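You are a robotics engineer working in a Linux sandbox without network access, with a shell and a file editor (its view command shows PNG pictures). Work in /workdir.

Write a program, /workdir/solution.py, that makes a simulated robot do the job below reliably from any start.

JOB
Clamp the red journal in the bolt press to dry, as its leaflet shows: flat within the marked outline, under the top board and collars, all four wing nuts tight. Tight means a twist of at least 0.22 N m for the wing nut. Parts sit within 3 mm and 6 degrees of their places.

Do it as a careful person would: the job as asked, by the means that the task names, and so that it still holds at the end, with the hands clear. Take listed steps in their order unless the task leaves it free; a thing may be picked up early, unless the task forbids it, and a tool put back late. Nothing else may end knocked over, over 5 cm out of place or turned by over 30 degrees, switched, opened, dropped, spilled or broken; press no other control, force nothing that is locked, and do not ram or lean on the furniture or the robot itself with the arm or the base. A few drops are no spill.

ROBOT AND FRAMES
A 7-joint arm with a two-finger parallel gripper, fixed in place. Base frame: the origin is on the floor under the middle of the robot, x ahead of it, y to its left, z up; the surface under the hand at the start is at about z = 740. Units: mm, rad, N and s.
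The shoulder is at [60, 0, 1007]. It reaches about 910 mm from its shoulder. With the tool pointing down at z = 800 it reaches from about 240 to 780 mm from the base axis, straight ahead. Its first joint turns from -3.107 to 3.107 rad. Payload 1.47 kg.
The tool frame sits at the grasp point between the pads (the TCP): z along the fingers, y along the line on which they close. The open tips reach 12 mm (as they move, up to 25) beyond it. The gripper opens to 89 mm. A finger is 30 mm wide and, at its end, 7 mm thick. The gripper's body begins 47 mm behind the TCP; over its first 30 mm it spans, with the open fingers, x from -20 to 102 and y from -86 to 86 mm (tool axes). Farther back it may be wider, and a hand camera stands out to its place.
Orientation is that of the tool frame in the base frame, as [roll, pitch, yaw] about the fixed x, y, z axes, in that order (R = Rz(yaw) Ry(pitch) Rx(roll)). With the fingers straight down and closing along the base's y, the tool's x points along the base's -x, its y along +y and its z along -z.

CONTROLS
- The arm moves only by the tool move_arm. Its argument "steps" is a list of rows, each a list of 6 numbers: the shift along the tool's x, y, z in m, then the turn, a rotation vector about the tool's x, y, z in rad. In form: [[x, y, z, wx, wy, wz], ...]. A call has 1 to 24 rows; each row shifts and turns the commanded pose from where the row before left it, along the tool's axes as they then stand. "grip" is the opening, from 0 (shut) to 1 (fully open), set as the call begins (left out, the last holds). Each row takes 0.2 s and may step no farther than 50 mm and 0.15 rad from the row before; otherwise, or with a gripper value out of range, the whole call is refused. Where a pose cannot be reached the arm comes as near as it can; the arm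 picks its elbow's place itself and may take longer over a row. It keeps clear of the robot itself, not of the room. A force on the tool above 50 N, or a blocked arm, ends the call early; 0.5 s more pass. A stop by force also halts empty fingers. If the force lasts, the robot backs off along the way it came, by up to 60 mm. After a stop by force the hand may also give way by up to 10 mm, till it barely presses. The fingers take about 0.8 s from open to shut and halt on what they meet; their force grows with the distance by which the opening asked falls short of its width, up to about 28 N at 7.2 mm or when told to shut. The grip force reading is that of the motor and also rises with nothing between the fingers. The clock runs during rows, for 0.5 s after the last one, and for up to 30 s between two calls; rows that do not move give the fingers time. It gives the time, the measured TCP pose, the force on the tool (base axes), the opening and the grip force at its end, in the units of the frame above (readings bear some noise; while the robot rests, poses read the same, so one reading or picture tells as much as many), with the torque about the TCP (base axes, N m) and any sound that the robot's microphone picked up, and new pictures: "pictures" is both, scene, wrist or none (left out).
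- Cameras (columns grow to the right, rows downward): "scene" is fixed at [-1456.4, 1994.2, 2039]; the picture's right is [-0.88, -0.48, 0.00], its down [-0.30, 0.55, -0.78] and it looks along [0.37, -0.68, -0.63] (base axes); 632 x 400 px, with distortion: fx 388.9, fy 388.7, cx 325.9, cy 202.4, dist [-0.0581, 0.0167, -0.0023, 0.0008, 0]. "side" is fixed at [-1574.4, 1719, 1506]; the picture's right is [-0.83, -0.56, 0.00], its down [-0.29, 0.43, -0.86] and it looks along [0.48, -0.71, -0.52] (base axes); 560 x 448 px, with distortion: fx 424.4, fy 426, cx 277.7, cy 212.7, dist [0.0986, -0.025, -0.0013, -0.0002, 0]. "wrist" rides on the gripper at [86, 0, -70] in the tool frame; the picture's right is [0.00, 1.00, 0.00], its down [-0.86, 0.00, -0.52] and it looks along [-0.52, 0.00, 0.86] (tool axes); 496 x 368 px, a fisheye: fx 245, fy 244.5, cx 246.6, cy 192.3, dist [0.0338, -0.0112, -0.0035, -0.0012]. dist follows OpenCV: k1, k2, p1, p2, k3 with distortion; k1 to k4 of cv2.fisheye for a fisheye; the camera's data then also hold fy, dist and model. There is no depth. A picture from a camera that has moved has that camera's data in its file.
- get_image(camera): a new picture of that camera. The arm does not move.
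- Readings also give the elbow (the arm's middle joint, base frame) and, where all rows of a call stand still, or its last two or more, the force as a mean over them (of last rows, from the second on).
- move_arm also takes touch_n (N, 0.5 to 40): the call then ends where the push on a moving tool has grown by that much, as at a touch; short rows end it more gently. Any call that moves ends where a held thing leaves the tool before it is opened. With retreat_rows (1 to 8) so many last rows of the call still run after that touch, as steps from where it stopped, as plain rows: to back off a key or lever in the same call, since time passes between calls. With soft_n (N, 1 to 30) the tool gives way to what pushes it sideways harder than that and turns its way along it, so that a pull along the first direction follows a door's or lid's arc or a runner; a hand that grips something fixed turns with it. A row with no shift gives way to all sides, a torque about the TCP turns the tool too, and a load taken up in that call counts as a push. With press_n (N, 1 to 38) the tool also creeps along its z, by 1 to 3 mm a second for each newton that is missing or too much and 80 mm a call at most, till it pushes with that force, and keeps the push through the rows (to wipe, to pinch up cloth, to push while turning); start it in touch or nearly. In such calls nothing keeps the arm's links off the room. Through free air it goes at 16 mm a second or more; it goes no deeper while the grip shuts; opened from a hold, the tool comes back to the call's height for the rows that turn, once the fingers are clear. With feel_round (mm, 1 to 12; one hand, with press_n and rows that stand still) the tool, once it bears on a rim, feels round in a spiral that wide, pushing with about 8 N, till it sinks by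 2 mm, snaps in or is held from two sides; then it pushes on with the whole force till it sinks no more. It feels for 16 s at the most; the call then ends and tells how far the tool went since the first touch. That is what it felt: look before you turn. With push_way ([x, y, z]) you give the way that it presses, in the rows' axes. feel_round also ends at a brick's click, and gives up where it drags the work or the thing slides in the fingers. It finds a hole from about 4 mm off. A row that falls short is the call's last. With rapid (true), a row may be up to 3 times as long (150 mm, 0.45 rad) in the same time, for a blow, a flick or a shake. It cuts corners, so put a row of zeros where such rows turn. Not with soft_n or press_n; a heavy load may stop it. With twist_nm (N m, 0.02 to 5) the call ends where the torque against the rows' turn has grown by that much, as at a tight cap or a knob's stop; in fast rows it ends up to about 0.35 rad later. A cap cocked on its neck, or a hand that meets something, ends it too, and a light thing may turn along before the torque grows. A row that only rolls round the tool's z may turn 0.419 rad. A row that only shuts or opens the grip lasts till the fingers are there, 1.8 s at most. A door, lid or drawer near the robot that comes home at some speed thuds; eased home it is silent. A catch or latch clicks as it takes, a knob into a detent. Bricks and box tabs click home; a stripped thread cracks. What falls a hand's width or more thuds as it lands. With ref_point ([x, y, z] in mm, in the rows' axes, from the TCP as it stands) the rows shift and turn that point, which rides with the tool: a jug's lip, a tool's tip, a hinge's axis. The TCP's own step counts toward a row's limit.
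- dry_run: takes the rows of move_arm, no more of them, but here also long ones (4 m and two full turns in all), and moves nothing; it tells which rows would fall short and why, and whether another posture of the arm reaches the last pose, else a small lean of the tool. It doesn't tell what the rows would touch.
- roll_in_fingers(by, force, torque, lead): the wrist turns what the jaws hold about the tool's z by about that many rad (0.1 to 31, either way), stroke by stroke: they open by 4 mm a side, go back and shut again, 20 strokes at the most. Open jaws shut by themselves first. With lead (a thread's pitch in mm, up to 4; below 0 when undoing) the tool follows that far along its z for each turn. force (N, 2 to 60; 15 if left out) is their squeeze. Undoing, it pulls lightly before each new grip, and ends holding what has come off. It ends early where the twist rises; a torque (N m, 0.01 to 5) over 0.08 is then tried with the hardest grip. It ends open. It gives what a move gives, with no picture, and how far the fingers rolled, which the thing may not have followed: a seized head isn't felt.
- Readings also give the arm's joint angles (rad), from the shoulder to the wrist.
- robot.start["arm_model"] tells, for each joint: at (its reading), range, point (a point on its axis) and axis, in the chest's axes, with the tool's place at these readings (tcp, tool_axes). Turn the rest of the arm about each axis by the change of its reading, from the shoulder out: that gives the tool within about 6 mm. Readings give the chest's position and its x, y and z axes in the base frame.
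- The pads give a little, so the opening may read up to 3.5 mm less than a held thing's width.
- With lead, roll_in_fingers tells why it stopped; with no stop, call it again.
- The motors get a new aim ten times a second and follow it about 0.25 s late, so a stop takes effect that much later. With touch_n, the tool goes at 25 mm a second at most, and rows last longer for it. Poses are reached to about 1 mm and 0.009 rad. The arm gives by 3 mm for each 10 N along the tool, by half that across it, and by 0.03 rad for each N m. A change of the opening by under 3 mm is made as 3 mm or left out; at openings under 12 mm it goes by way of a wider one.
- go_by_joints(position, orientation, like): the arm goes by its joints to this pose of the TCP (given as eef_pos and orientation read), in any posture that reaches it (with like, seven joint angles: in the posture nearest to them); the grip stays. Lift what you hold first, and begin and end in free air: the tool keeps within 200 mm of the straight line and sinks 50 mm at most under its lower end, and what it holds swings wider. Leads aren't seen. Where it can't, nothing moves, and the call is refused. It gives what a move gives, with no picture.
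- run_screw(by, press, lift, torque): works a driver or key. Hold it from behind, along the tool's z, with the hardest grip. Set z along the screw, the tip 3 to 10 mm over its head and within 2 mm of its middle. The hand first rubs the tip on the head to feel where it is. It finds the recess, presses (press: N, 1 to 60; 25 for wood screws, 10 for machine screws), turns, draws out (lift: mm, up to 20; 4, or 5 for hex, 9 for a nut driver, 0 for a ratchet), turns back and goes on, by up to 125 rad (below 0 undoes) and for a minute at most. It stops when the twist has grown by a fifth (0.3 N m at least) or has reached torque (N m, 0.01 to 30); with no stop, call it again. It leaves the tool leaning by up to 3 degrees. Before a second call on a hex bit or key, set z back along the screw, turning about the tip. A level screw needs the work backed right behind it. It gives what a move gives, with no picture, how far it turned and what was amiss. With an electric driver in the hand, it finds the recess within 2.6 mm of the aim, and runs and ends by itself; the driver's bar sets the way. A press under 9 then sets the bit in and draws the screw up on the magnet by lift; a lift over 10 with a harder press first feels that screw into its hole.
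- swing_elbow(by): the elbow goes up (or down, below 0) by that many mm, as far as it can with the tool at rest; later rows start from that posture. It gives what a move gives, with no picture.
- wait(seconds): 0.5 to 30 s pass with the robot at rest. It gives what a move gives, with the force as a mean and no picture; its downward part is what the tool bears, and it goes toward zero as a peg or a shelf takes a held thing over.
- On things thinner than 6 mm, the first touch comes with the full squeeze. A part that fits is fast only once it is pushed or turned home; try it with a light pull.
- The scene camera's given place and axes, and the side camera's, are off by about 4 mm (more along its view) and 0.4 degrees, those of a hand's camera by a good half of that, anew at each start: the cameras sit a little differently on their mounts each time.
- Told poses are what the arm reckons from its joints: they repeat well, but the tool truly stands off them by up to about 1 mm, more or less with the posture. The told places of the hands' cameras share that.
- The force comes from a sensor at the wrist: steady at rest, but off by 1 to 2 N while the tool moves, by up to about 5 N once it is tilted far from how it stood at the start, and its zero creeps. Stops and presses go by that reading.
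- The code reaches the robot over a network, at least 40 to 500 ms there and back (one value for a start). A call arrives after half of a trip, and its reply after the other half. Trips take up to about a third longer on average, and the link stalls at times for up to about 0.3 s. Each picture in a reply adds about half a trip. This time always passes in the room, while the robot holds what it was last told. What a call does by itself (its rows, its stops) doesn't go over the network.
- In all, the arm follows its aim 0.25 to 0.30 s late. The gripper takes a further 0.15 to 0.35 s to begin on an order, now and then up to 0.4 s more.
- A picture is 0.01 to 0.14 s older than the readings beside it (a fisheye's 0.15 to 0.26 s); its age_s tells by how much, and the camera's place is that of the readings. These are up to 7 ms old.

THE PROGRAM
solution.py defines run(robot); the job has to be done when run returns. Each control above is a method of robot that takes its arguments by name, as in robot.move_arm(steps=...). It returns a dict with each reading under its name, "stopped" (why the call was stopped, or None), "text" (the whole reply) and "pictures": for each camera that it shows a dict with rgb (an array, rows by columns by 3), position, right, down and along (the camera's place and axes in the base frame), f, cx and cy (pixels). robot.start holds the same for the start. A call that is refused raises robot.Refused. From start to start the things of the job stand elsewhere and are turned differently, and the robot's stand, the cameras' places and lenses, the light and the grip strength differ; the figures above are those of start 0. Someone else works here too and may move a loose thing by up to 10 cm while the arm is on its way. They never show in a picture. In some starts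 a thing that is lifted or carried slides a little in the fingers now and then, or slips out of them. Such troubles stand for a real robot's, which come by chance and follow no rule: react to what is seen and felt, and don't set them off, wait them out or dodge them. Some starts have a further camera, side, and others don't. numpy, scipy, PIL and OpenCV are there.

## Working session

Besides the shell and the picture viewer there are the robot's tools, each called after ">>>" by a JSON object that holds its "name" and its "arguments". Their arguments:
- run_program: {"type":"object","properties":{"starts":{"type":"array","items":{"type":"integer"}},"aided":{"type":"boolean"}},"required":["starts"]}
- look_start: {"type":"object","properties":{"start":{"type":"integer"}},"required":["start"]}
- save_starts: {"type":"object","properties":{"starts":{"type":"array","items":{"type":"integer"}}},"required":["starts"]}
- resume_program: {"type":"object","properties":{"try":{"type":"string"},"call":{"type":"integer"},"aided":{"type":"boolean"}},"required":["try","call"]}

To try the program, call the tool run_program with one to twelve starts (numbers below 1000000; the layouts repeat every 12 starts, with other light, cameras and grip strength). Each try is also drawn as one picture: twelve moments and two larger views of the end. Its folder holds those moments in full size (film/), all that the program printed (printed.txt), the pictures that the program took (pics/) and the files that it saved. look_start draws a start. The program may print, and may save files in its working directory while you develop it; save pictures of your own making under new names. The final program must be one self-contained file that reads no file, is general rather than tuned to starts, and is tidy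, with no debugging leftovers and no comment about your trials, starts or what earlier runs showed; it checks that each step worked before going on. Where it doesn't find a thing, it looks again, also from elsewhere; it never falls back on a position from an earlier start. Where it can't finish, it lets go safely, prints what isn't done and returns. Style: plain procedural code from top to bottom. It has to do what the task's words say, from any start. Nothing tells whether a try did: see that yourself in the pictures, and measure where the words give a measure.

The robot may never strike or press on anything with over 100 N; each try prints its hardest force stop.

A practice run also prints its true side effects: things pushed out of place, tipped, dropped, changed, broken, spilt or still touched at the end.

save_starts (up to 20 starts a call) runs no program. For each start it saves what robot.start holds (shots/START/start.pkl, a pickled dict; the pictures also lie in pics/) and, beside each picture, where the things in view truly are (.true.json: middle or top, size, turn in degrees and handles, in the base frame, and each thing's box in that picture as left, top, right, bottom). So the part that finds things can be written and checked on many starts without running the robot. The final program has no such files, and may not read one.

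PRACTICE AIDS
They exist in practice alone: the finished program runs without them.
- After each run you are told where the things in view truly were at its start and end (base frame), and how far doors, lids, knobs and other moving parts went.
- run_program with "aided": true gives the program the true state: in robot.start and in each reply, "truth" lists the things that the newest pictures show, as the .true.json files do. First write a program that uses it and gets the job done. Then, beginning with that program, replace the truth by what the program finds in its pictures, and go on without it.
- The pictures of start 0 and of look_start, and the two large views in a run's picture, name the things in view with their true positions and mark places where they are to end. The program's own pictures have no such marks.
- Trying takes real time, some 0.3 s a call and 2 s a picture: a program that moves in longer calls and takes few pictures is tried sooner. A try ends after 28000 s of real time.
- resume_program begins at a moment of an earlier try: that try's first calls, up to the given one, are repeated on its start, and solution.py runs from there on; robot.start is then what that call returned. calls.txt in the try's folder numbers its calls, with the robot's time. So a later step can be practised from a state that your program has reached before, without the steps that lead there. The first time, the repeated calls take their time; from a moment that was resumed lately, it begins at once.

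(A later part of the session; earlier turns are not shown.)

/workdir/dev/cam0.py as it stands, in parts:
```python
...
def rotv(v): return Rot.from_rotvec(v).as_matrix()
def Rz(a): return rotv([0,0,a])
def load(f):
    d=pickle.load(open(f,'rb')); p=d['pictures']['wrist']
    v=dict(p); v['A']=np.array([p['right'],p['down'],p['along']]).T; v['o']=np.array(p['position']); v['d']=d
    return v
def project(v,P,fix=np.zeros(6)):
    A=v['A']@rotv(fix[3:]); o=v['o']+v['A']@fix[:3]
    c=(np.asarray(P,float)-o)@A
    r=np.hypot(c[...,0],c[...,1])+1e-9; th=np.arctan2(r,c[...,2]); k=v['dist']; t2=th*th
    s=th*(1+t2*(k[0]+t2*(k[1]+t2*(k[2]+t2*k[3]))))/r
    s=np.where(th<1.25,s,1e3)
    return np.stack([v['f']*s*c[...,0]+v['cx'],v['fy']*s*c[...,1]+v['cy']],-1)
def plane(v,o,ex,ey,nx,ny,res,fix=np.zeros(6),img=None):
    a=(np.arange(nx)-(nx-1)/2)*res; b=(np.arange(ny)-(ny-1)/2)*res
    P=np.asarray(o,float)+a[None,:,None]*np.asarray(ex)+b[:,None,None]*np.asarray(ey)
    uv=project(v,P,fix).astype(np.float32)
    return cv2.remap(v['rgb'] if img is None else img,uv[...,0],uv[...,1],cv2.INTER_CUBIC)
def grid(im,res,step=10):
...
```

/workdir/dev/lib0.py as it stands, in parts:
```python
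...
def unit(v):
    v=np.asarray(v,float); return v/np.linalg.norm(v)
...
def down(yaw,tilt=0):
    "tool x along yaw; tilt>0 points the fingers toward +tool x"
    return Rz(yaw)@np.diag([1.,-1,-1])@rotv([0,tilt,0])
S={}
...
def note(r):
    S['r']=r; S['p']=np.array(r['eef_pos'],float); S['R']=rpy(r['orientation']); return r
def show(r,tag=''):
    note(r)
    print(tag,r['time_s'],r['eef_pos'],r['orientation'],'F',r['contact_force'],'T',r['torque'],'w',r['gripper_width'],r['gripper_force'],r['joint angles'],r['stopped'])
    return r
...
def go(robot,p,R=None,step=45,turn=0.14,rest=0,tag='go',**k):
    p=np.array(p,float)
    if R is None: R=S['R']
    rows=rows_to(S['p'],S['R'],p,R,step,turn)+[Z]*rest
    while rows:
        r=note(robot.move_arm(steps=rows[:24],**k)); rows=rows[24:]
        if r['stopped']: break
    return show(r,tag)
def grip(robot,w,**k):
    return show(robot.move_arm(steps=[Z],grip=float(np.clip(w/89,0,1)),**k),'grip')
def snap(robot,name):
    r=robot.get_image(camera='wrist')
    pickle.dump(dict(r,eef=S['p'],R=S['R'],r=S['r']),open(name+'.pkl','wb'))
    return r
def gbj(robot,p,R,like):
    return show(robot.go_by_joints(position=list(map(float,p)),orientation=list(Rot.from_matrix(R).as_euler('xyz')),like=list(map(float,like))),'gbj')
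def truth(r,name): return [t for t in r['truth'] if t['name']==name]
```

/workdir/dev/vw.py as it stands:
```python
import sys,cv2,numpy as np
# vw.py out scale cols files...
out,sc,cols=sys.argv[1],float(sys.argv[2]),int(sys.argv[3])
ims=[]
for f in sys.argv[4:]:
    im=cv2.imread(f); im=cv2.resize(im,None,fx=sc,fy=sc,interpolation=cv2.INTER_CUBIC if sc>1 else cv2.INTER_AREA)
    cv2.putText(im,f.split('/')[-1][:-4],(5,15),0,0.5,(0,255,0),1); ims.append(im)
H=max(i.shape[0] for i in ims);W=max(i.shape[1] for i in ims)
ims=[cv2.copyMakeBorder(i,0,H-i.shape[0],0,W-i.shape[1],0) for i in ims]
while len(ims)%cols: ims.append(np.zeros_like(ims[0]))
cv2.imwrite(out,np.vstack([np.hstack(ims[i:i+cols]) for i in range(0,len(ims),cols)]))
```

View /workdir/dev/v.png

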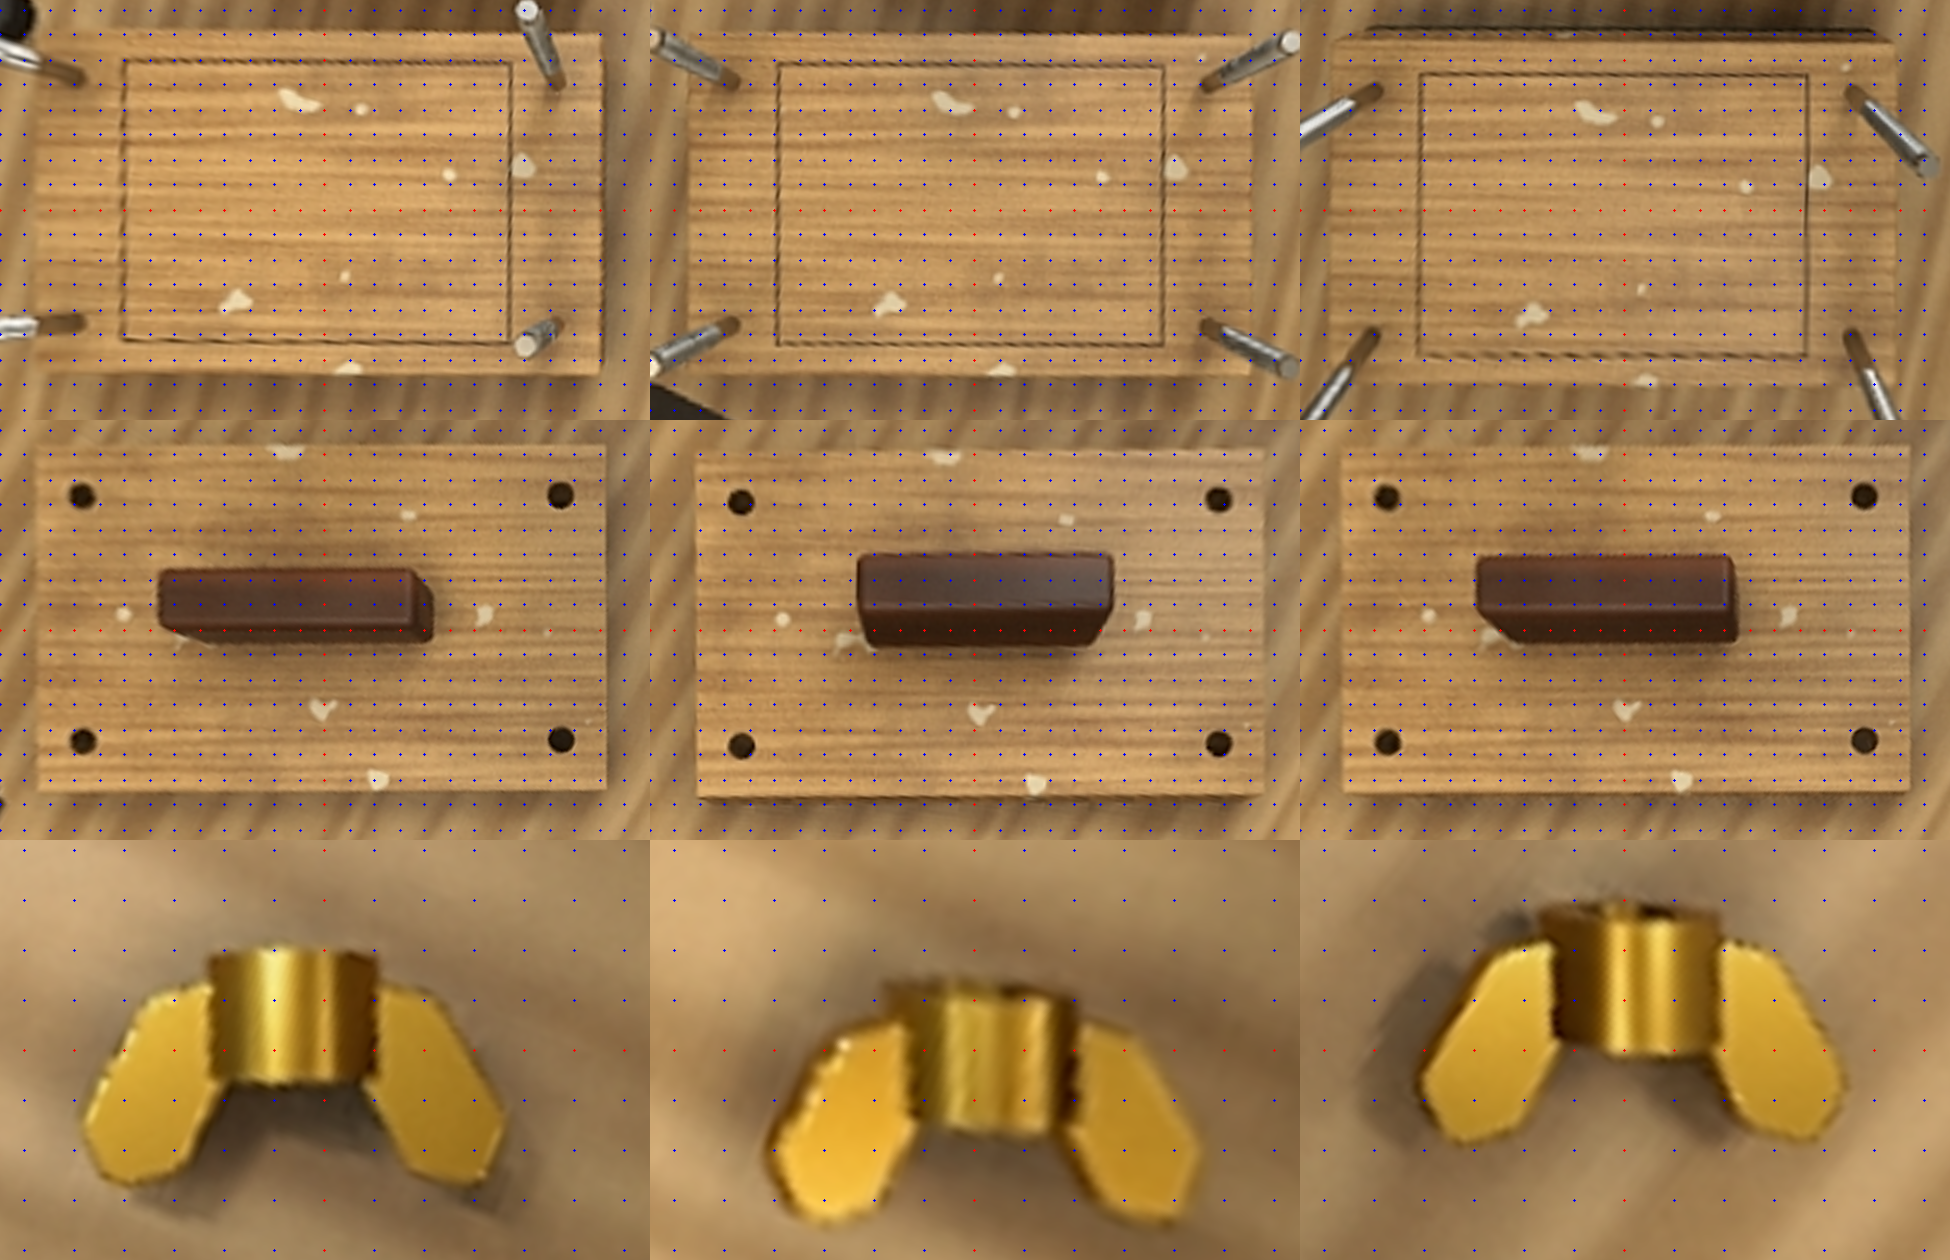

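```bash
cd /workdir; cat > dev/t2.py <<'E'
import sys; sys.path.insert(0,'dev')
from cam0 import *
from scipy.optimize import least_squares
from scipy import ndimage as ni
np.set_printoptions(precision=3,suppress=True,linewidth=150)
R='runs/005_start0/'
def back(v,uv,z,fix):
    A=v['A']@rotv(fix[3:]); o=v['o']+v['A']@fix[:3]
    m=np.stack([(uv[...,0]-v['cx'])/v['f'],(uv[...,1]-v['cy'])/v['fy']],-1); d=np.linalg.norm(m,axis=-1); th=d.copy(); k=v['dist']
    for _ in range(8):
        t2=th*th; th=d/(1+t2*(k[0]+t2*(k[1]+t2*(k[2]+t2*k[3]))))
    r=np.concatenate([m/d[...,None]*np.sin(th)[...,None],np.cos(th)[...,None]],-1)@A.T
    return o+r*((z-o[2])/r[...,2])[...,None]
def samp(v,P,fix):
    uv=project(v,P,fix); g=np.log(v['rgb'].astype(float).mean(2)+5)
    return ni.map_coordinates(g,[uv[...,1],uv[...,0]],order=3,cval=np.nan)
pv=[load(R+f'press{i}.pkl') for i in range(10)]; bv=[load(R+f'board{i}.pkl') for i in range(5)]
# fix6, press x y z yaw, a b, board x y z yaw, hx hy
x=np.array([0,0,0,0,0,0,549,-85,774,np.radians(12),77,56,549,-314,756,np.radians(28),95,48.5])
for it,span in enumerate([6,2.5,2,2]):
    obs=[];hob=[]
    fix=x[:6]; M=Rz(x[9])
    for v in pv:
        UV=[];K=[]
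        for ax,sg in [(0,1),(0,-1),(1,1),(1,-1)]:
            L=x[11-ax]; 
            for t in np.arange(-L+8,L-7,8):
                s=np.arange(-span-2,span+2.01,0.2); tt=t+np.arange(-4,4,0.5)
                loc=np.zeros((len(s),len(tt),3)); loc[...,ax]=sg*x[10+ax]+s[:,None]; loc[...,1-ax]=tt
                pr=samp(v,x[6:9]+loc@M.T,fix).mean(1)
                if np.isnan(pr).any(): continue
                rd=np.minimum(pr[:-20],pr[20:])-pr[10:-10]; rd2=ni.gaussian_filter1d((pr[:-20]+pr[20:])/2-pr[10:-10],2); i=rd2.argmax()
                if rd[i]<0.12 or i in(0,len(rd)-1): continue
                d=0.5*(rd2[i-1]-rd2[i+1])/(rd2[i-1]-2*rd2[i]+rd2[i+1])
                l=np.zeros(3); l[ax]=sg*x[10+ax]+s[i+10]+0.2*d; l[1-ax]=t
                UV.append(project(v,x[6:9]+M@l,fix)); K.append((ax,sg))
        obs.append((np.array(UV),np.array(K)))
    M=Rz(x[15]); areas=[]
    for v in bv:
        UV=[];K=[]
        for sx in(1,-1):
            for sy in(1,-1):
                s=np.arange(-9-span/2,9+span/2,0.2); loc=np.zeros((len(s),len(s),3)); loc[...,0]=sx*x[16]+s[:,None]; loc[...,1]=sy*x[17]+s[None]
                g=np.exp(samp(v,x[12:15]+loc@M.T,fix))
                if np.isnan(g).any(): continue
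                m=g<(np.median(g)+np.percentile(g,3))/2
                areas.append(2*np.sqrt(m.sum()*0.04/np.pi))
                UV.append(project(v,x[12:15]+M@loc[m].mean(0),fix)); K.append((sx,sy))
        hob.append((np.array(UV),np.array(K)))
    def res(x,split=False):
        out=[]
        for v,(UV,K) in zip(pv,obs):
            l=(back(v,UV,x[8],x[:6])-x[6:9])@Rz(x[9])
            out.append(l[np.arange(len(K)),K[:,0]]-K[:,1]*x[10+K[:,0]])
        for v,(UV,K) in zip(bv,hob):
            l=(back(v,UV,x[14],x[:6])-x[12:15])@Rz(x[15])
            out.append(2*(l[:,:2]-K*x[16:18]).ravel())
        return out if split else np.concatenate(out)
    x=least_squares(res,x,loss='soft_l1',f_scale=0.3,x_scale='jac').x
    print(x, np.degrees(x[[3,4,5,9,15]]), np.median(areas))
for o,(UV,K) in zip(res(x,True),obs): print(len(o),np.std(o).round(2),np.array([np.median(o[(K[:,0]==a)&(K[:,1]==s)]) for a in (0,1) for s in (1,-1)]))
for o in res(x,True)[10:]: print(o/2)
np.save('dev/x0.npy',x)
E
python3 dev/t2.py
```

```text
[   1.268   -0.328    6.382    0.003    0.005    0.001  547.553  -85.555  777.001    0.205   74.335   53.923  547.761 -313.475  758.475    0.493
   91.871   46.932] [ 0.147  0.312  0.071 11.73  28.266] 10.437353670233616
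[   1.411    0.145    3.986    0.004    0.005    0.003  547.539  -85.56   777.166    0.203   74.998   54.386  547.752 -313.469  758.648    0.492
   92.743   47.368] [ 0.204  0.277  0.158 11.634 28.17 ] 9.953957075107967
[   1.409    0.179    4.038    0.004    0.005    0.003  547.537  -85.56   777.177    0.203   74.98    54.37   547.748 -313.471  758.663    0.492
   92.714   47.355] [ 0.211  0.279  0.148 11.648 28.181] 10.024091619396462
[   1.407    0.179    4.039    0.004    0.005    0.003  547.537  -85.56   777.178    0.203   74.979   54.37   547.748 -313.472  758.666    0.492
   92.714   47.355] [ 0.211  0.28   0.146 11.65  28.183] 10.022826410405674
58 0.13 [-0.001 -0.011  0.132  0.022]
58 0.14 [ 0.011 -0.116  0.114  0.245]
58 0.17 [-0.062  0.108 -0.246  0.02 ]
58 0.16 [-0.1    0.236 -0.181 -0.114]
58 0.13 [-0.365 -0.162 -0.499 -0.354]
58 0.08 [0.151 0.262 0.102 0.117]
58 0.13 [0.12  0.026 0.051 0.003]
58 0.11 [-0.121  0.038  0.084  0.113]
48 0.32 [ 0.521 -0.193  0.039 -0.322]
49 0.24 [-0.057 -0.386  0.198  0.057]
[ 0.173  0.242  0.155  0.198  0.226  0.29  -0.157  0.09 ]
[-0.317 -0.319 -0.384  0.012 -0.051 -0.035 -0.139  0.011]
[ 0.066  0.072 -0.163  0.1    0.626 -0.092  0.714 -0.067]
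[-0.036 -0.21  -0.085  0.086  0.31  -0.068 -0.037 -0.125]
[ 0.132  0.094  0.176 -0.277 -0.218  0.028 -0.306 -0.11 ]
```

```bash
cd /workdir; sed -e "s/x=least_squares(res,x,loss='soft_l1',f_scale=0.3,x_scale='jac').x/x=least_squares(lambda x:np.r_[res(x),100*(x[[10,11,16,17]]-[76,55,94,48])],x,loss='soft_l1',f_scale=0.3,x_scale='jac').x/" -e 's/77,56,549/76,55,549/; s/95,48.5/94,48/' dev/t2.py > dev/t3.py; python3 dev/t3.py
cat > dev/t4.py <<'E'
import sys; sys.path.insert(0,'dev')
from cam0 import *
R='runs/005_start0/'
x=np.load('dev/x0.npy'); fix=x[:6]
ims=[]
M=Rz(x[9])
# bolts, in vertical planes that face the camera
for n,k in [('press0',(1,1)),('press6',(1,1)),('press6',(1,-1)),('collar0',(-1,1)),('collar1',(-1,1))]:
    v=load(R+n+'.pkl'); c=x[6:9]+M@[94*k[0],48*k[1],0]; c[2]=815
    d=c-v['o']; d[2]=0; d/=np.linalg.norm(d)
    ims.append(grid(plane(v,c,[d[1],-d[0],0],[0,0,-1],300,800,0.1,fix),0.1,5))
top=np.hstack(ims)
ims=[]
for n in ['collar0','collar1','collar2']:
    v=load(R+n+'.pkl'); ims.append(grid(plane(v,[379,-33,752],[1,0,0],[0,-1,0],500,500,0.1,fix),0.1,5))
cv2.imwrite('dev/v.png',np.vstack([top,np.hstack(ims)])[:,:,::-1])
E
python3 dev/t4.py
```

```text
[   1.535   -0.14     0.977    0.002    0.004    0.004  547.53   -85.551  776.964    0.201   75.999   55.001  547.766 -313.468  758.472    0.49
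   94.      48.   ] [ 0.128  0.247  0.248 11.536 28.074] 10.426364253042731
[   1.464    0.3      0.771    0.004    0.005    0.003  547.535  -85.556  777.138    0.203   75.999   55.002  547.761 -313.454  758.651    0.492
   94.      48.   ] [ 0.201  0.268  0.164 11.624 28.162] 10.16784238798826
[   1.48     0.271    0.783    0.003    0.005    0.003  547.538  -85.556  777.122    0.203   75.999   55.002  547.761 -313.455  758.633    0.491
   94.      48.   ] [ 0.197  0.263  0.18  11.606 28.145] 10.159116714367233
[   1.449    0.298    0.771    0.004    0.005    0.003  547.535  -85.556  777.137    0.203   75.999   55.002  547.761 -313.453  758.646    0.492
   94.      48.   ] [ 0.201  0.271  0.163 11.626 28.165] 10.159108055797503
60 0.13 [-0.076  0.096  0.167 -0.056]
60 0.13 [-0.083 -0.007  0.164  0.213]
60 0.18 [-0.15   0.205 -0.177 -0.016]
60 0.21 [-0.147  0.353 -0.125 -0.156]
60 0.14 [-0.407 -0.127 -0.401 -0.447]
60 0.11 [0.12  0.303 0.203 0.03 ]
60 0.16 [ 0.095  0.037  0.125 -0.139]
60 0.13 [-0.149  0.065  0.17   0.022]
49 0.31 [ 0.411 -0.077  0.044 -0.327]
51 0.36 [-0.137 -0.3    0.251  0.022]
[ 0.174  0.23   0.152  0.182  0.232  0.301 -0.155  0.087]
[-0.338 -0.309 -0.39   0.011 -0.052 -0.031 -0.119  0.008]
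[ 0.066  0.067 -0.162  0.102  0.624 -0.079  0.744 -0.073]
[-0.036 -0.212 -0.099  0.081  0.324 -0.054 -0.016 -0.134]
[ 0.12   0.106  0.156 -0.271 -0.252  0.035 -0.351 -0.137]
```

View /workdir/dev/v.png

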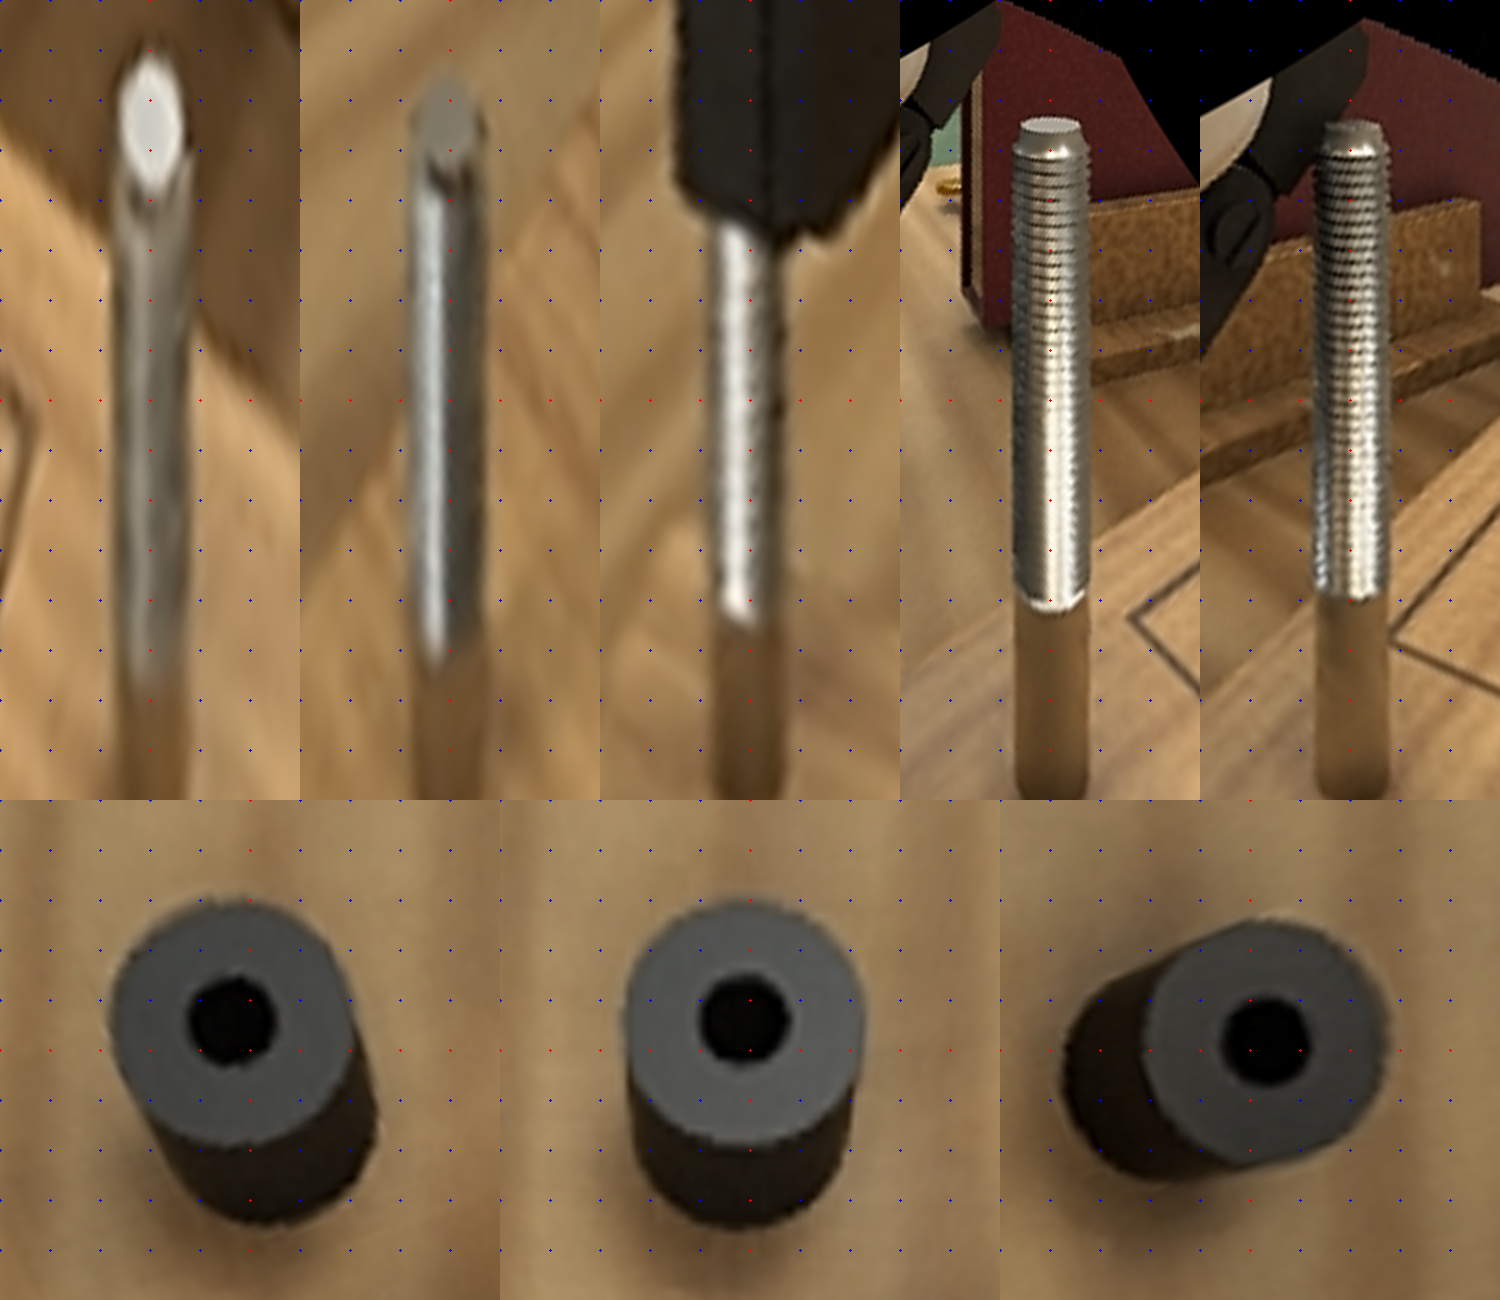

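```bash
cd /workdir; cat > dev/kin0.py <<'E'

ARM={}
def skew(a): return np.array([[0,-a[2],a[1]],[a[2],0,-a[0]],[-a[1],a[0],0]])
def arm_init(start):
    m=start['arm_model']; C=np.array(start['chest axes']).T; c=np.array(start['chest position'])
    ARM['at']=np.array(m['at']); ARM['lo'],ARM['hi']=np.array(m['range']).T
    ARM['pt']=np.array(m['point'])@C.T+c; ARM['ax']=np.array([C@unit(a) for a in m['axis']])
    ARM['K']=np.array([skew(a) for a in ARM['ax']]); ARM['K2']=ARM['K']@ARM['K']
    ARM['tcp']=C@m['tcp']+c; ARM['R']=C@np.array(m['tool_axes']).T
def fk(q):
    d=(q-ARM['at'])[:,None,None]; T=np.eye(3)+np.sin(d)*ARM['K']+(1-np.cos(d))*ARM['K2']
    R=np.eye(3); t=np.zeros(3); pts=np.empty((7,3)); axs=np.empty((7,3))
    for i in range(7):
        pts[i]=R@ARM['pt'][i]+t; axs[i]=R@ARM['ax'][i]
        R=R@T[i]; t=pts[i]-R@ARM['pt'][i]
    return R@ARM['tcp']+t,R@ARM['R'],pts,axs
def ik(p,R,q,pull=0.3,n=60):
    q=np.array(q,float)
    for i in range(n):
        t,M,pts,axs=fk(q)
        e=np.r_[(p-t)/300,cv2.Rodrigues(R@M.T)[0].ravel()]
        J=np.vstack([np.cross(axs,t-pts).T/300,axs.T])
        Ji=J.T@np.linalg.inv(J@J.T+1e-3*np.eye(6))
        g=np.zeros(7); g[2]=-q[2]
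        dq=Ji@e+(pull if i<n-15 else 0)*(g-Ji@(J@g))
        q=np.clip(q+dq/max(1,np.abs(dq).max()/0.4),ARM['lo']+0.1,ARM['hi']-0.1)
        if np.abs(dq).max()<1e-3: break
    t,M,pts,axs=fk(q)
    ok=np.linalg.norm(t-p)<1 and np.abs(M-R).max()<0.01
    return q if ok else None
def postures(p,R):
    out=[]
    a=np.arctan2(p[1],p[0]-60)
    for j5,j6 in ((0,1.1),(1.5,1.1),(-1.5,1.1),(0,-0.6),(2.8,1),(-2.8,1)):
        for j7 in (-2,0,2):
            q=ik(p,R,[a,0.2,0,1.9,j5,j6,j7])
            if q is not None and all(np.abs(q-o).max()>0.3 for o in out): out.append(q)
    return out
def jgo(robot,p,R,near=None):
    qs=postures(np.array(p,float),R); q0=np.array(S['r']['joint angles'])
    q=min(qs,key=lambda q:abs(q[2])*2+abs(q[4])*0.5+(q[5]<0.2)+0.1*np.abs(q-q0).sum()+max(0,abs(q[6])-2.4)*2)
    return gbj(robot,p,R,q)
E
cat > dev/t5.py <<'E'
exec(open('dev/lib0.py').read()); exec(open('dev/kin0.py').read())
np.set_printoptions(precision=2,suppress=True,linewidth=150)
arm_init(pickle.load(open('shots/0/start.pkl','rb')))
print(fk(np.array([-0.07, -0.024, -0.112, 1.972, -0.005, 1.194, -0.18]))[:2])
def lay(c,yaw,al,sg):
    u=np.array([np.cos(yaw),np.sin(yaw),0]); z=-(u*np.cos(al)+[0,0,np.sin(al)]); y=sg*(-u*np.sin(al)+[0,0,np.cos(al)])
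    R=np.array([np.cross(y,z),y,z]).T
    return np.array(c)-53*u-z*111+12*sg*y,R
t=time.time()
for c,yw in [((549,-85,774),102),((549,-85,774),-78),((597,-28,774),181),((455,-123,774),93),((464,5,774),146),((554,-126,774),190),((609,-184,774),144)]:
  for sg in (1,-1):
    p,R=lay(c,np.radians(yw),np.radians(20),sg)
    print(c,yw,sg)
    for q in postures(p,R): print('    ',q,fk(q)[2][3],fk(q)[2][5])
print(time.time()-t)
E
python3 dev/t5.py
```

```text
(array([ 520.52,  -85.27, 1000.27]), array([[ 1.,  0., -0.],
       [ 0., -1., -0.],
       [-0.,  0., -1.]]))
(549, -85, 774) 102 1
     [ 0.37  0.54  0.01  2.1  -1.26  1.35  1.06] [ 241.89   71.3  1231.75] [459.27 158.05 970.02]
     [ 0.44  1.04  0.01  1.61  1.93 -1.37 -2.06] [ 313.24  118.42 1109.62] [520.97 217.84 844.58]
(549, -85, 774) 102 -1
     [ 0.37  0.54  0.01  2.1  -1.26  1.35 -2.08] [ 242.     71.32 1231.66] [459.28 158.11 969.85]
     [-1.59 -1.36  1.9   2.2   0.11  0.69 -2.95] [ 116.08  289.18 1050.6 ] [418.9  167.77 920.83]
     [ 0.44  1.04  0.01  1.61  1.93 -1.37  1.08] [ 313.26  118.5  1109.48] [520.95 217.9  844.4 ]
(549, -85, 774) -78 1
     [-0.61  1.08 -0.    1.11  0.76  1.94  2.21] [ 292.19 -161.6  1099.65] [ 558.16 -347.06  964.95]
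(549, -85, 774) -78 -1
     [-0.61  1.08 -0.    1.11  0.76  1.94 -0.93] [ 292.47 -161.3  1099.46] [ 558.24 -347.09  964.82]
(597, -28, 774) 181 1
     [-0.13  0.74 -0.01  2.63 -0.14 -1.45 -1.6 ] [ 294.97  -29.94 1187.42] [291.95 -31.15 836.32]
     [-1.4   1.82  1.27  2.67  0.01 -1.32  2.95] [ 156.35 -267.94  920.76] [321.47  41.92 920.92]
(597, -28, 774) 181 -1
     [-0.14  0.74  0.01  2.63 -0.14 -1.45  1.53] [ 294.74  -32.54 1187.26] [291.88 -30.38 836.17]
     [ 1.15  1.92 -1.31  2.6   0.05 -1.55 -2.95] [217.53 226.02 894.07] [ 324.05 -107.47  920.85]
(455, -123, 774) 93 1
     [ 0.35  0.41  0.01  2.31 -1.16  1.37  1.16] [ 215.03   56.8  1254.82] [411.71 130.25 973.39]
     [-1.99 -1.3   2.15  1.81  2.95 -0.91 -2.63] [ 217.74  247.26 1058.64] [505.76 171.96 872.48]
     [ 0.42  0.92  0.01  1.93  2.02 -1.35 -1.85] [ 301.54  108.15 1143.56] [460.21 181.73 839.11]
(455, -123, 774) 93 -1
     [ 0.35  0.41  0.01  2.31 -1.16  1.37 -1.98] [ 215.15   56.88 1254.73] [411.73 130.31 973.22]
     [-1.3  -1.92  1.83  2.35  0.88  1.06  2.84] [ 35.5  273.98 893.17] [367.45 159.75 886.43]
     [-1.99 -1.3   2.15  1.8   2.95 -0.92  0.52] [ 217.77  247.26 1058.54] [505.74 172.03 872.28]
     [-1.46 -1.35  1.9   2.41  0.21  0.76 -2.95] [  76.07  293.61 1053.91] [366.05 147.   920.86]
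     [ 0.42  0.92  0.01  1.93  2.02 -1.35  1.29] [ 301.57  108.27 1143.42] [460.2  181.8  838.93]
(464, 5, 774) 146 1
     [-0.94 -1.31  1.69  2.82 -1.42 -0.07  1.44] [ -65.78  260.88 1075.95] [248.65 138.66 978.6 ]
     [ 0.62  0.08  0.01  2.84 -1.84  1.15  1.34] [ 122.36   44.78 1294.7 ] [244.18 132.82 977.38]
     [-1.04 -1.39  2.06  2.5   2.95 -0.19 -2.6 ] [ -46.84  276.29 1036.73] [257.78 222.47 870.63]
     [ 0.83  0.73  0.01  2.71  1.33 -1.28 -1.26] [ 218.13  174.02 1189.77] [199.23 155.84 839.64]
(464, 5, 774) 146 -1
     [ 0.62  0.08  0.01  2.84 -1.84  1.16 -1.8 ] [ 122.55   44.94 1294.63] [244.15 132.89 977.21]
     [ 0.83  0.73  0.01  2.71  1.34 -1.28  1.88] [ 218.08  174.25 1189.6 ] [199.15 155.83 839.47]
     [-1.26  1.77  1.03  2.98  2.95  2.33 -2.95] [ 189.6  -254.6   923.88] [194.73  96.46 920.6 ]
     [-0.91 -1.31  2.16  2.94  0.68 -0.13  2.95] [ -84.72  255.64 1055.25] [186.83 101.82 894.37]
     [-0.94 -1.32  1.69  2.82 -1.4  -0.07 -1.71] [ -66.69  261.03 1073.7 ] [247.96 137.83 978.29]
(554, -126, 774) 190 1
     [-0.73  0.74  0.01  2.57 -0.86 -1.33 -1.71] [ 236.77 -157.36 1187.57] [ 251.99 -168.64  836.97]
     [-0.57  0.21  0.    2.64  2.3   1.01  1.8 ] [ 154.72  -60.37 1282.73] [ 301.07 -152.89  977.27]
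     [-1.99  1.52  1.22  2.77  0.04 -0.63  2.95] [ -13.61 -288.21 1004.07] [ 270.92 -100.04  920.91]
(554, -126, 774) 190 -1
     [-0.57  0.21  0.01  2.64  2.3   1.01 -1.34] [ 154.84  -60.49 1282.66] [ 301.02 -152.94  977.1 ]
     [ 1.07 -1.92 -1.73  2.71  0.63 -0.76 -0.9 ] [ -24.8  -263.42  897.91] [ 290.88 -124.37  963.44]
     [ 1.03 -1.55 -1.96  2.4  -2.95  0.16  2.72] [ -49.17 -276.43  994.36] [ 280.73 -244.68  878.44]
     [-0.71  0.74 -0.01  2.57 -0.86 -1.33  1.44] [ 238.77 -155.39 1187.32] [ 252.   -169.18  836.72]
     [ 1.29  1.96 -1.08  2.76 -2.88  1.74  0.15] [177.22 238.86 873.4 ] [ 262.35 -100.95  897.1 ]
     [-2.17  1.65  1.14  2.42 -2.74  0.19  2.39] [ -62.93 -266.88  960.68] [ 271.33 -232.36  858.89]
(609, -184, 774) 144 1
     [-0.02  0.76 -0.01  2.43  0.6  -1.26 -1.54] [ 300.68   -3.95 1182.29] [360.61  -6.9  836.34]
     [-0.14  0.32 -0.01  2.45 -2.55  0.9   1.36] [ 200.37  -19.59 1268.86] [394.3  -47.96 977.55]
     [ 1.39  1.71 -1.24  2.3   2.88  0.38 -2.64] [160.7  274.2  949.22] [412.16  41.25 873.16]
(609, -184, 774) 144 -1
     [-0.14  0.32 -0.01  2.45 -2.55  0.9  -1.79] [ 200.48  -19.62 1268.8 ] [394.26 -47.91 977.37]
     [-0.03  0.77  0.01  2.43  0.6  -1.27  1.6 ] [ 300.78   -6.48 1182.06] [360.94  -6.32 836.14]
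     [ 1.14  1.63 -1.29  2.57 -0.11 -0.83 -2.95] [227.95 243.9  975.69] [343.19 -83.21 920.86]
1.5051815509796143
```

```bash
cd /workdir; cat dev/lib0.py dev/kin0.py > solution.py; cat >> solution.py <<'E'
def tr(robot,tag,names=('red journal','bolt press')):
    r=snap(robot,tag)
    print('   ',tag,[(t['name'],t['centre'],t['yaw'],t['tilt']) for t in r['truth'] if t['name'] in names]); return r
def run(robot):
    r=note(robot.start); arm_init(r)
    J=truth(r,'red journal')[0]; P=truth(r,'bolt press')[0]
    jy=np.radians(J['yaw'])+np.pi; c=np.array(J['centre'])
    depth=20
    jgo(robot,[c[0],c[1],950],down(jy))
    grip(robot,50)
    go(robot,[c[0],c[1],854+25-depth],down(jy),rest=1)
    grip(robot,0); show(robot.wait(seconds=0.5))
    go(robot,[c[0],c[1],1020],step=25,rest=3); tr(robot,'held')
    yaw=np.radians(P['yaw']+90); u=np.array([np.cos(yaw),np.sin(yaw),0]); up=np.array([0,0,1.])
    pc=np.array([*P['centre'][:2],774])
    sg=np.sign(S['R'][:,1]@-u)
    def frame(al):
        z=-(u*np.cos(al)+up*np.sin(al)); y=sg*(-u*np.sin(al)+up*np.cos(al))
        return np.array([np.cross(y,z),y,z]).T
    def lay(al,h=0):
        R=frame(al); return pc-53*u+h*up-R[:,2]*(106+25-depth)+12*sg*R[:,1],R
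    al=np.radians(20)
    p,R=lay(al,170); jgo(robot,p,R); show(robot.wait(seconds=0.5)); tr(robot,'turned')
    go(robot,*lay(al,12),step=20,rest=2); tr(robot,'above')
    go(robot,*lay(al,-6),step=3,touch_n=2,tag='touch'); tr(robot,'touch')
    grip(robot,36); tr(robot,'open')
    # lower fingertip's under corner
    def corner(): return S['p']+24.5*S['R'][:,2]-sg*S['R'][:,1]*(18+7)
    print(corner())
    go(robot,S['p']+up*(777-corner()[2])+4*u,step=4,rest=1); tr(robot,'low')
    for i in range(4):
        go(robot,S['p']+10*u,step=5); tr(robot,f'out{i}')
    go(robot,S['p']+10*u-12*up,step=5); tr(robot,f'out5')
    go(robot,S['p']-40*S['R'][:,2],step=10); tr(robot,f'out6')
    go(robot,S['p']+150*up)
    jgo(robot,pc+[40,0,180],down(0)); tr(robot,'end')
E
```

```text
(no output)
```

>>> {"name": "run_program", "arguments": {"starts": [0], "aided": true}}

```text
start 0: the program ran to its end; ended at 40 s after 33 calls; force stops 0; side effects: none; picture: runs/006_start0/film.png
truly, at the start (base frame, mm): bolt press middle [549.0, -85.0, 790.0], turned 12.0 degrees; red journal middle [565.0, 76.0, 801.0], turned 176.0 degrees; top board middle [549.0, -314.0, 762.0], turned -152.0 degrees; black collar middle [380.0, -33.0, 746.0], turned -26.0 degrees; black collar middle [738.0, 62.0, 746.0], turned 89.0 degrees; black collar middle [365.0, 69.0, 746.0], turned 100.0 degrees; black collar middle [767.0, 137.0, 746.0], turned 74.0 degrees; wing nut middle [531.0, 172.0, 748.0], turned -68.0 degrees; wing nut middle [594.0, 180.0, 748.0], turned 38.0 degrees; wing nut middle [691.0, 226.0, 748.0], turned -135.0 degrees; book rest middle [565.0, 76.0, 760.0], turned -94.0 degrees
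truly, at the end (base frame, mm): bolt press middle [549.0, -85.0, 790.0], turned 12.0 degrees; red journal middle [548.0, -78.0, 786.0], turned -167.0 degrees; top board middle [549.0, -314.0, 762.0], turned -152.0 degrees; black collar middle [380.0, -33.0, 746.0], turned -26.0 degrees; black collar middle [738.0, 62.0, 746.0], turned 89.0 degrees; black collar middle [365.0, 69.0, 746.0], turned 100.0 degrees; black collar middle [767.0, 137.0, 746.0], turned 74.0 degrees; wing nut middle [533.0, 187.0, 748.0], turned -60.0 degrees; wing nut middle [594.0, 180.0, 748.0], turned 38.0 degrees; wing nut middle [700.0, 114.0, 748.0], turned -154.0 degrees; wing nut middle [691.0, 226.0, 748.0], turned -135.0 degrees; book rest middle [564.0, 129.0, 760.0], turned -115.0 degrees; press leaflet middle [882.0, -106.0, 873.0], turned -90.0 degrees
3, -1.262, 1.354, 1.066] None
    open [('bolt press', [549.0, -85.0, 790.0], 12.0, 0), ('red journal', [550.0, -90.0, 801.0], -168.0, 17)]
[543.10460448 -53.37227769 790.9993302 ]
go 25.8 [539.0, -34.4, 809.9] [1.915, -0.005, 0.21] F [-0.4, 0.0, -0.3] T [-0.13, -0.01, 0.02] w 35.6 0.0 [0.375, 0.579, 0.014, 2.079, -1.26, 1.354, 1.089] None
    low [('bolt press', [549.0, -85.0, 790.0], 12.0, 0), ('red journal', [549.0, -86.0, 794.0], -168.0, 9)]
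go 27.4 [536.8, -25.0, 810.1] [1.915, -0.005, 0.21] F [0.1, -0.8, -0.2] T [-0.13, -0.02, -0.02] w 35.3 0.2 [0.387, 0.583, 0.023, 2.07, -1.243, 1.368, 1.091] None
    out0 [('bolt press', [549.0, -85.0, 790.0], 12.0, 0), ('red journal', [549.0, -82.0, 793.0], -167.0, 8)]
go 28.9 [535.2, -15.3, 809.9] [1.92, -0.005, 0.211] F [-0.7, -0.4, -0.1] T [-0.12, -0.02, 0.03] w 35.3 0.0 [0.4, 0.585, 0.033, 2.063, -1.227, 1.379, 1.089] None
    out1 [('bolt press', [549.0, -85.0, 790.0], 12.0, 0), ('red journal', [548.0, -79.0, 792.0], -167.0, 7)]
go 30.5 [532.9, -5.4, 809.8] [1.92, -0.005, 0.211] F [-0.3, 0.1, -0.4] T [-0.07, -0.03, 0.03] w 35.6 0.1 [0.414, 0.59, 0.044, 2.054, -1.211, 1.395, 1.091] None
    out2 [('bolt press', [549.0, -85.0, 790.0], 12.0, 0), ('red journal', [548.0, -78.0, 786.0], -167.0, 0)]
go 32.0 [530.6, 4.0, 810.2] [1.92, -0.005, 0.211] F [-0.3, -0.3, -0.3] T [-0.08, -0.04, 0.04] w 35.3 0.0 [0.426, 0.593, 0.052, 2.046, -1.196, 1.408, 1.091] None
    out3 [('bolt press', [549.0, -85.0, 790.0], 12.0, 0), ('red journal', [548.0, -78.0, 786.0], -167.0, 0)]
go 33.7 [529.5, 10.6, 802.7] [1.937, -0.016, 0.208] F [-1.7, -5.0, 11.4] T [0.75, -0.06, 0.14] w 35.3 0.1 [0.429, 0.607, 0.058, 2.037, -1.185, 1.398, 1.11] None
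    out5 [('bolt press', [549.0, -85.0, 790.0], 12.0, 0), ('red journal', [548.0, -78.0, 786.0], -167.0, 0)]
go 35.5 [520.4, 51.1, 811.4] [1.92, -0.004, 0.211] F [-0.5, 0.0, -0.7] T [-0.1, -0.04, 0.06] w 35.6 0.1 [0.494, 0.627, 0.094, 1.983, -1.122, 1.487, 1.094] None
    out6 [('bolt press', [549.0, -85.0, 790.0], 12.0, 0), ('red journal', [548.0, -78.0, 786.0], -167.0, 0)]
go 37.3 [520.1, 50.6, 961.5] [1.92, -0.005, 0.211] F [-0.4, 0.3, -0.5] T [-0.09, -0.04, 0.04] w 35.6 0.2 [0.499, 0.298, 0.108, 2.014, -1.077, 1.623, 0.833] None
gbj 39.6 [589.1, -85.4, 953.6] [-3.138, -0.002, -0.002] F [0.0, -0.1, 0.0] T [0.01, 0.0, 0.0] w 35.6 0.0 [-0.134, 0.229, -0.03, 1.794, 0.012, 1.117, -0.168] None
    end [('bolt press', [549.0, -85.0, 790.0], 12.0, 0), ('red journal', [548.0, -78.0, 786.0], -167.0, 0)]
```

```bash
cd /workdir; R=runs/006_start0; cut -c1-200 $R/printed.txt | head -16; cat > dev/pk.py <<'E'
import pickle,glob,cv2,sys,os
R=sys.argv[1]
for f in sorted(glob.glob(R+'/*.pkl')):
    d=pickle.load(open(f,'rb'))
    if 'pictures' in d: cv2.imwrite(f[:-4]+'.png',d['pictures']['wrist']['rgb'][:,:,::-1])
E
python3 dev/pk.py $R; python3 dev/vw.py dev/v.png 1 4 $R/{held,turned,above,touch,open,low,out0,out1,out2,out5,out6,end}.png
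```

```text
gbj 4.3 [565.0, 75.5, 949.5] [3.14, 0.0, -0.069] F [-0.1, -0.1, -0.1] T [0.02, -0.02, 0.01] w 88.9 0.0 [0.178, 0.152, -0.03, 1.909, 0.003, 1.082, 0.216] None
grip 6.0 [564.9, 75.4, 950.5] [3.14, 0.0, -0.068] F [0.0, -0.1, -0.1] T [0.01, 0.0, 0.01] w 50.0 0.1 [0.178, 0.15, -0.03, 1.908, 0.003, 1.084, 0.216] None
go 7.5 [564.8, 76.7, 858.2] [3.14, 0.0, -0.069] F [0.0, -0.2, -0.1] T [0.02, -0.01, 0.0] w 50.0 0.1 [0.176, 0.267, -0.026, 2.033, 0.007, 0.841, 0.215] None
grip 9.6 [564.7, 76.6, 858.4] [3.14, 0.0, -0.069] F [-0.8, -0.2, 0.9] T [0.05, 0.25, 0.01] w 24.1 27.7 [0.176, 0.265, -0.026, 2.035, 0.007, 0.84, 0.215] None
 10.8 [564.7, 76.6, 858.4] [3.14, 0.0, -0.068] F [-1.1, -0.3, 0.2] T [0.03, -0.05, 0.0] w 24.1 28.1 [0.176, 0.265, -0.026, 2.035, 0.007, 0.841, 0.215] None
go 13.5 [564.6, 76.0, 1020.6] [3.14, 0.0, -0.069] F [-0.1, -0.1, -2.6] T [0.01, -0.01, 0.0] w 24.1 28.3 [0.173, 0.108, -0.024, 1.756, 0.0, 1.276, 0.218] None
    held [('bolt press', [549.0, -85.0, 790.0], 12.0, 0), ('red journal', [565.0, 76.0, 963.0], 176.0, 90)]
gbj 16.0 [538.6, -38.9, 992.9] [1.925, -0.002, 0.209] F [-0.8, -0.1, -2.3] T [0.08, -0.01, 0.07] w 24.1 27.8 [0.368, 0.161, 0.031, 2.112, -1.185, 1.484, 0.721] None
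 17.1 [538.7, -38.9, 993.0] [1.92, 0.004, 0.208] F [-0.4, 0.5, -2.7] T [0.04, 0.0, 0.03] w 24.1 27.9 [0.37, 0.164, 0.031, 2.11, -1.187, 1.489, 0.719] None
    turned [('bolt press', [549.0, -85.0, 790.0], 12.0, 0), ('red journal', [549.0, -92.0, 973.0], -168.0, 20)]
go 20.1 [540.2, -38.7, 835.9] [1.92, 0.004, 0.21] F [-0.4, 0.2, -2.9] T [0.02, -0.02, 0.05] w 24.1 27.7 [0.365, 0.508, 0.014, 2.1, -1.251, 1.36, 1.031] None
    above [('bolt press', [549.0, -85.0, 790.0], 12.0, 0), ('red journal', [551.0, -92.0, 816.0], -168.0, 20)]
touch 22.3 [539.9, -38.9, 823.2] [1.915, -0.005, 0.21] F [-0.2, 0.4, -1.6] T [-0.08, 0.05, 0.06] w 24.1 28.2 [0.368, 0.541, 0.012, 2.093, -1.26, 1.354, 1.066] stopped in row 7: the force on the tool c
    touch [('bolt press', [549.0, -85.0, 790.0], 12.0, 0), ('red journal', [551.0, -92.0, 803.0], -168.0, 20)]
grip 23.9 [539.9, -39.1, 822.8] [1.915, -0.005, 0.21] F [-0.5, -0.2, -1.6] T [-0.08, -0.02, 0.05] w 35.6 0.6 [0.368, 0.543, 0.01, 2.093, -1.262, 1.354, 1.066] None
    open [('bolt press', [549.0, -85.0, 790.0], 12.0, 0), ('red journal', [550.0, -90.0, 801.0], -168.0, 17)]
```

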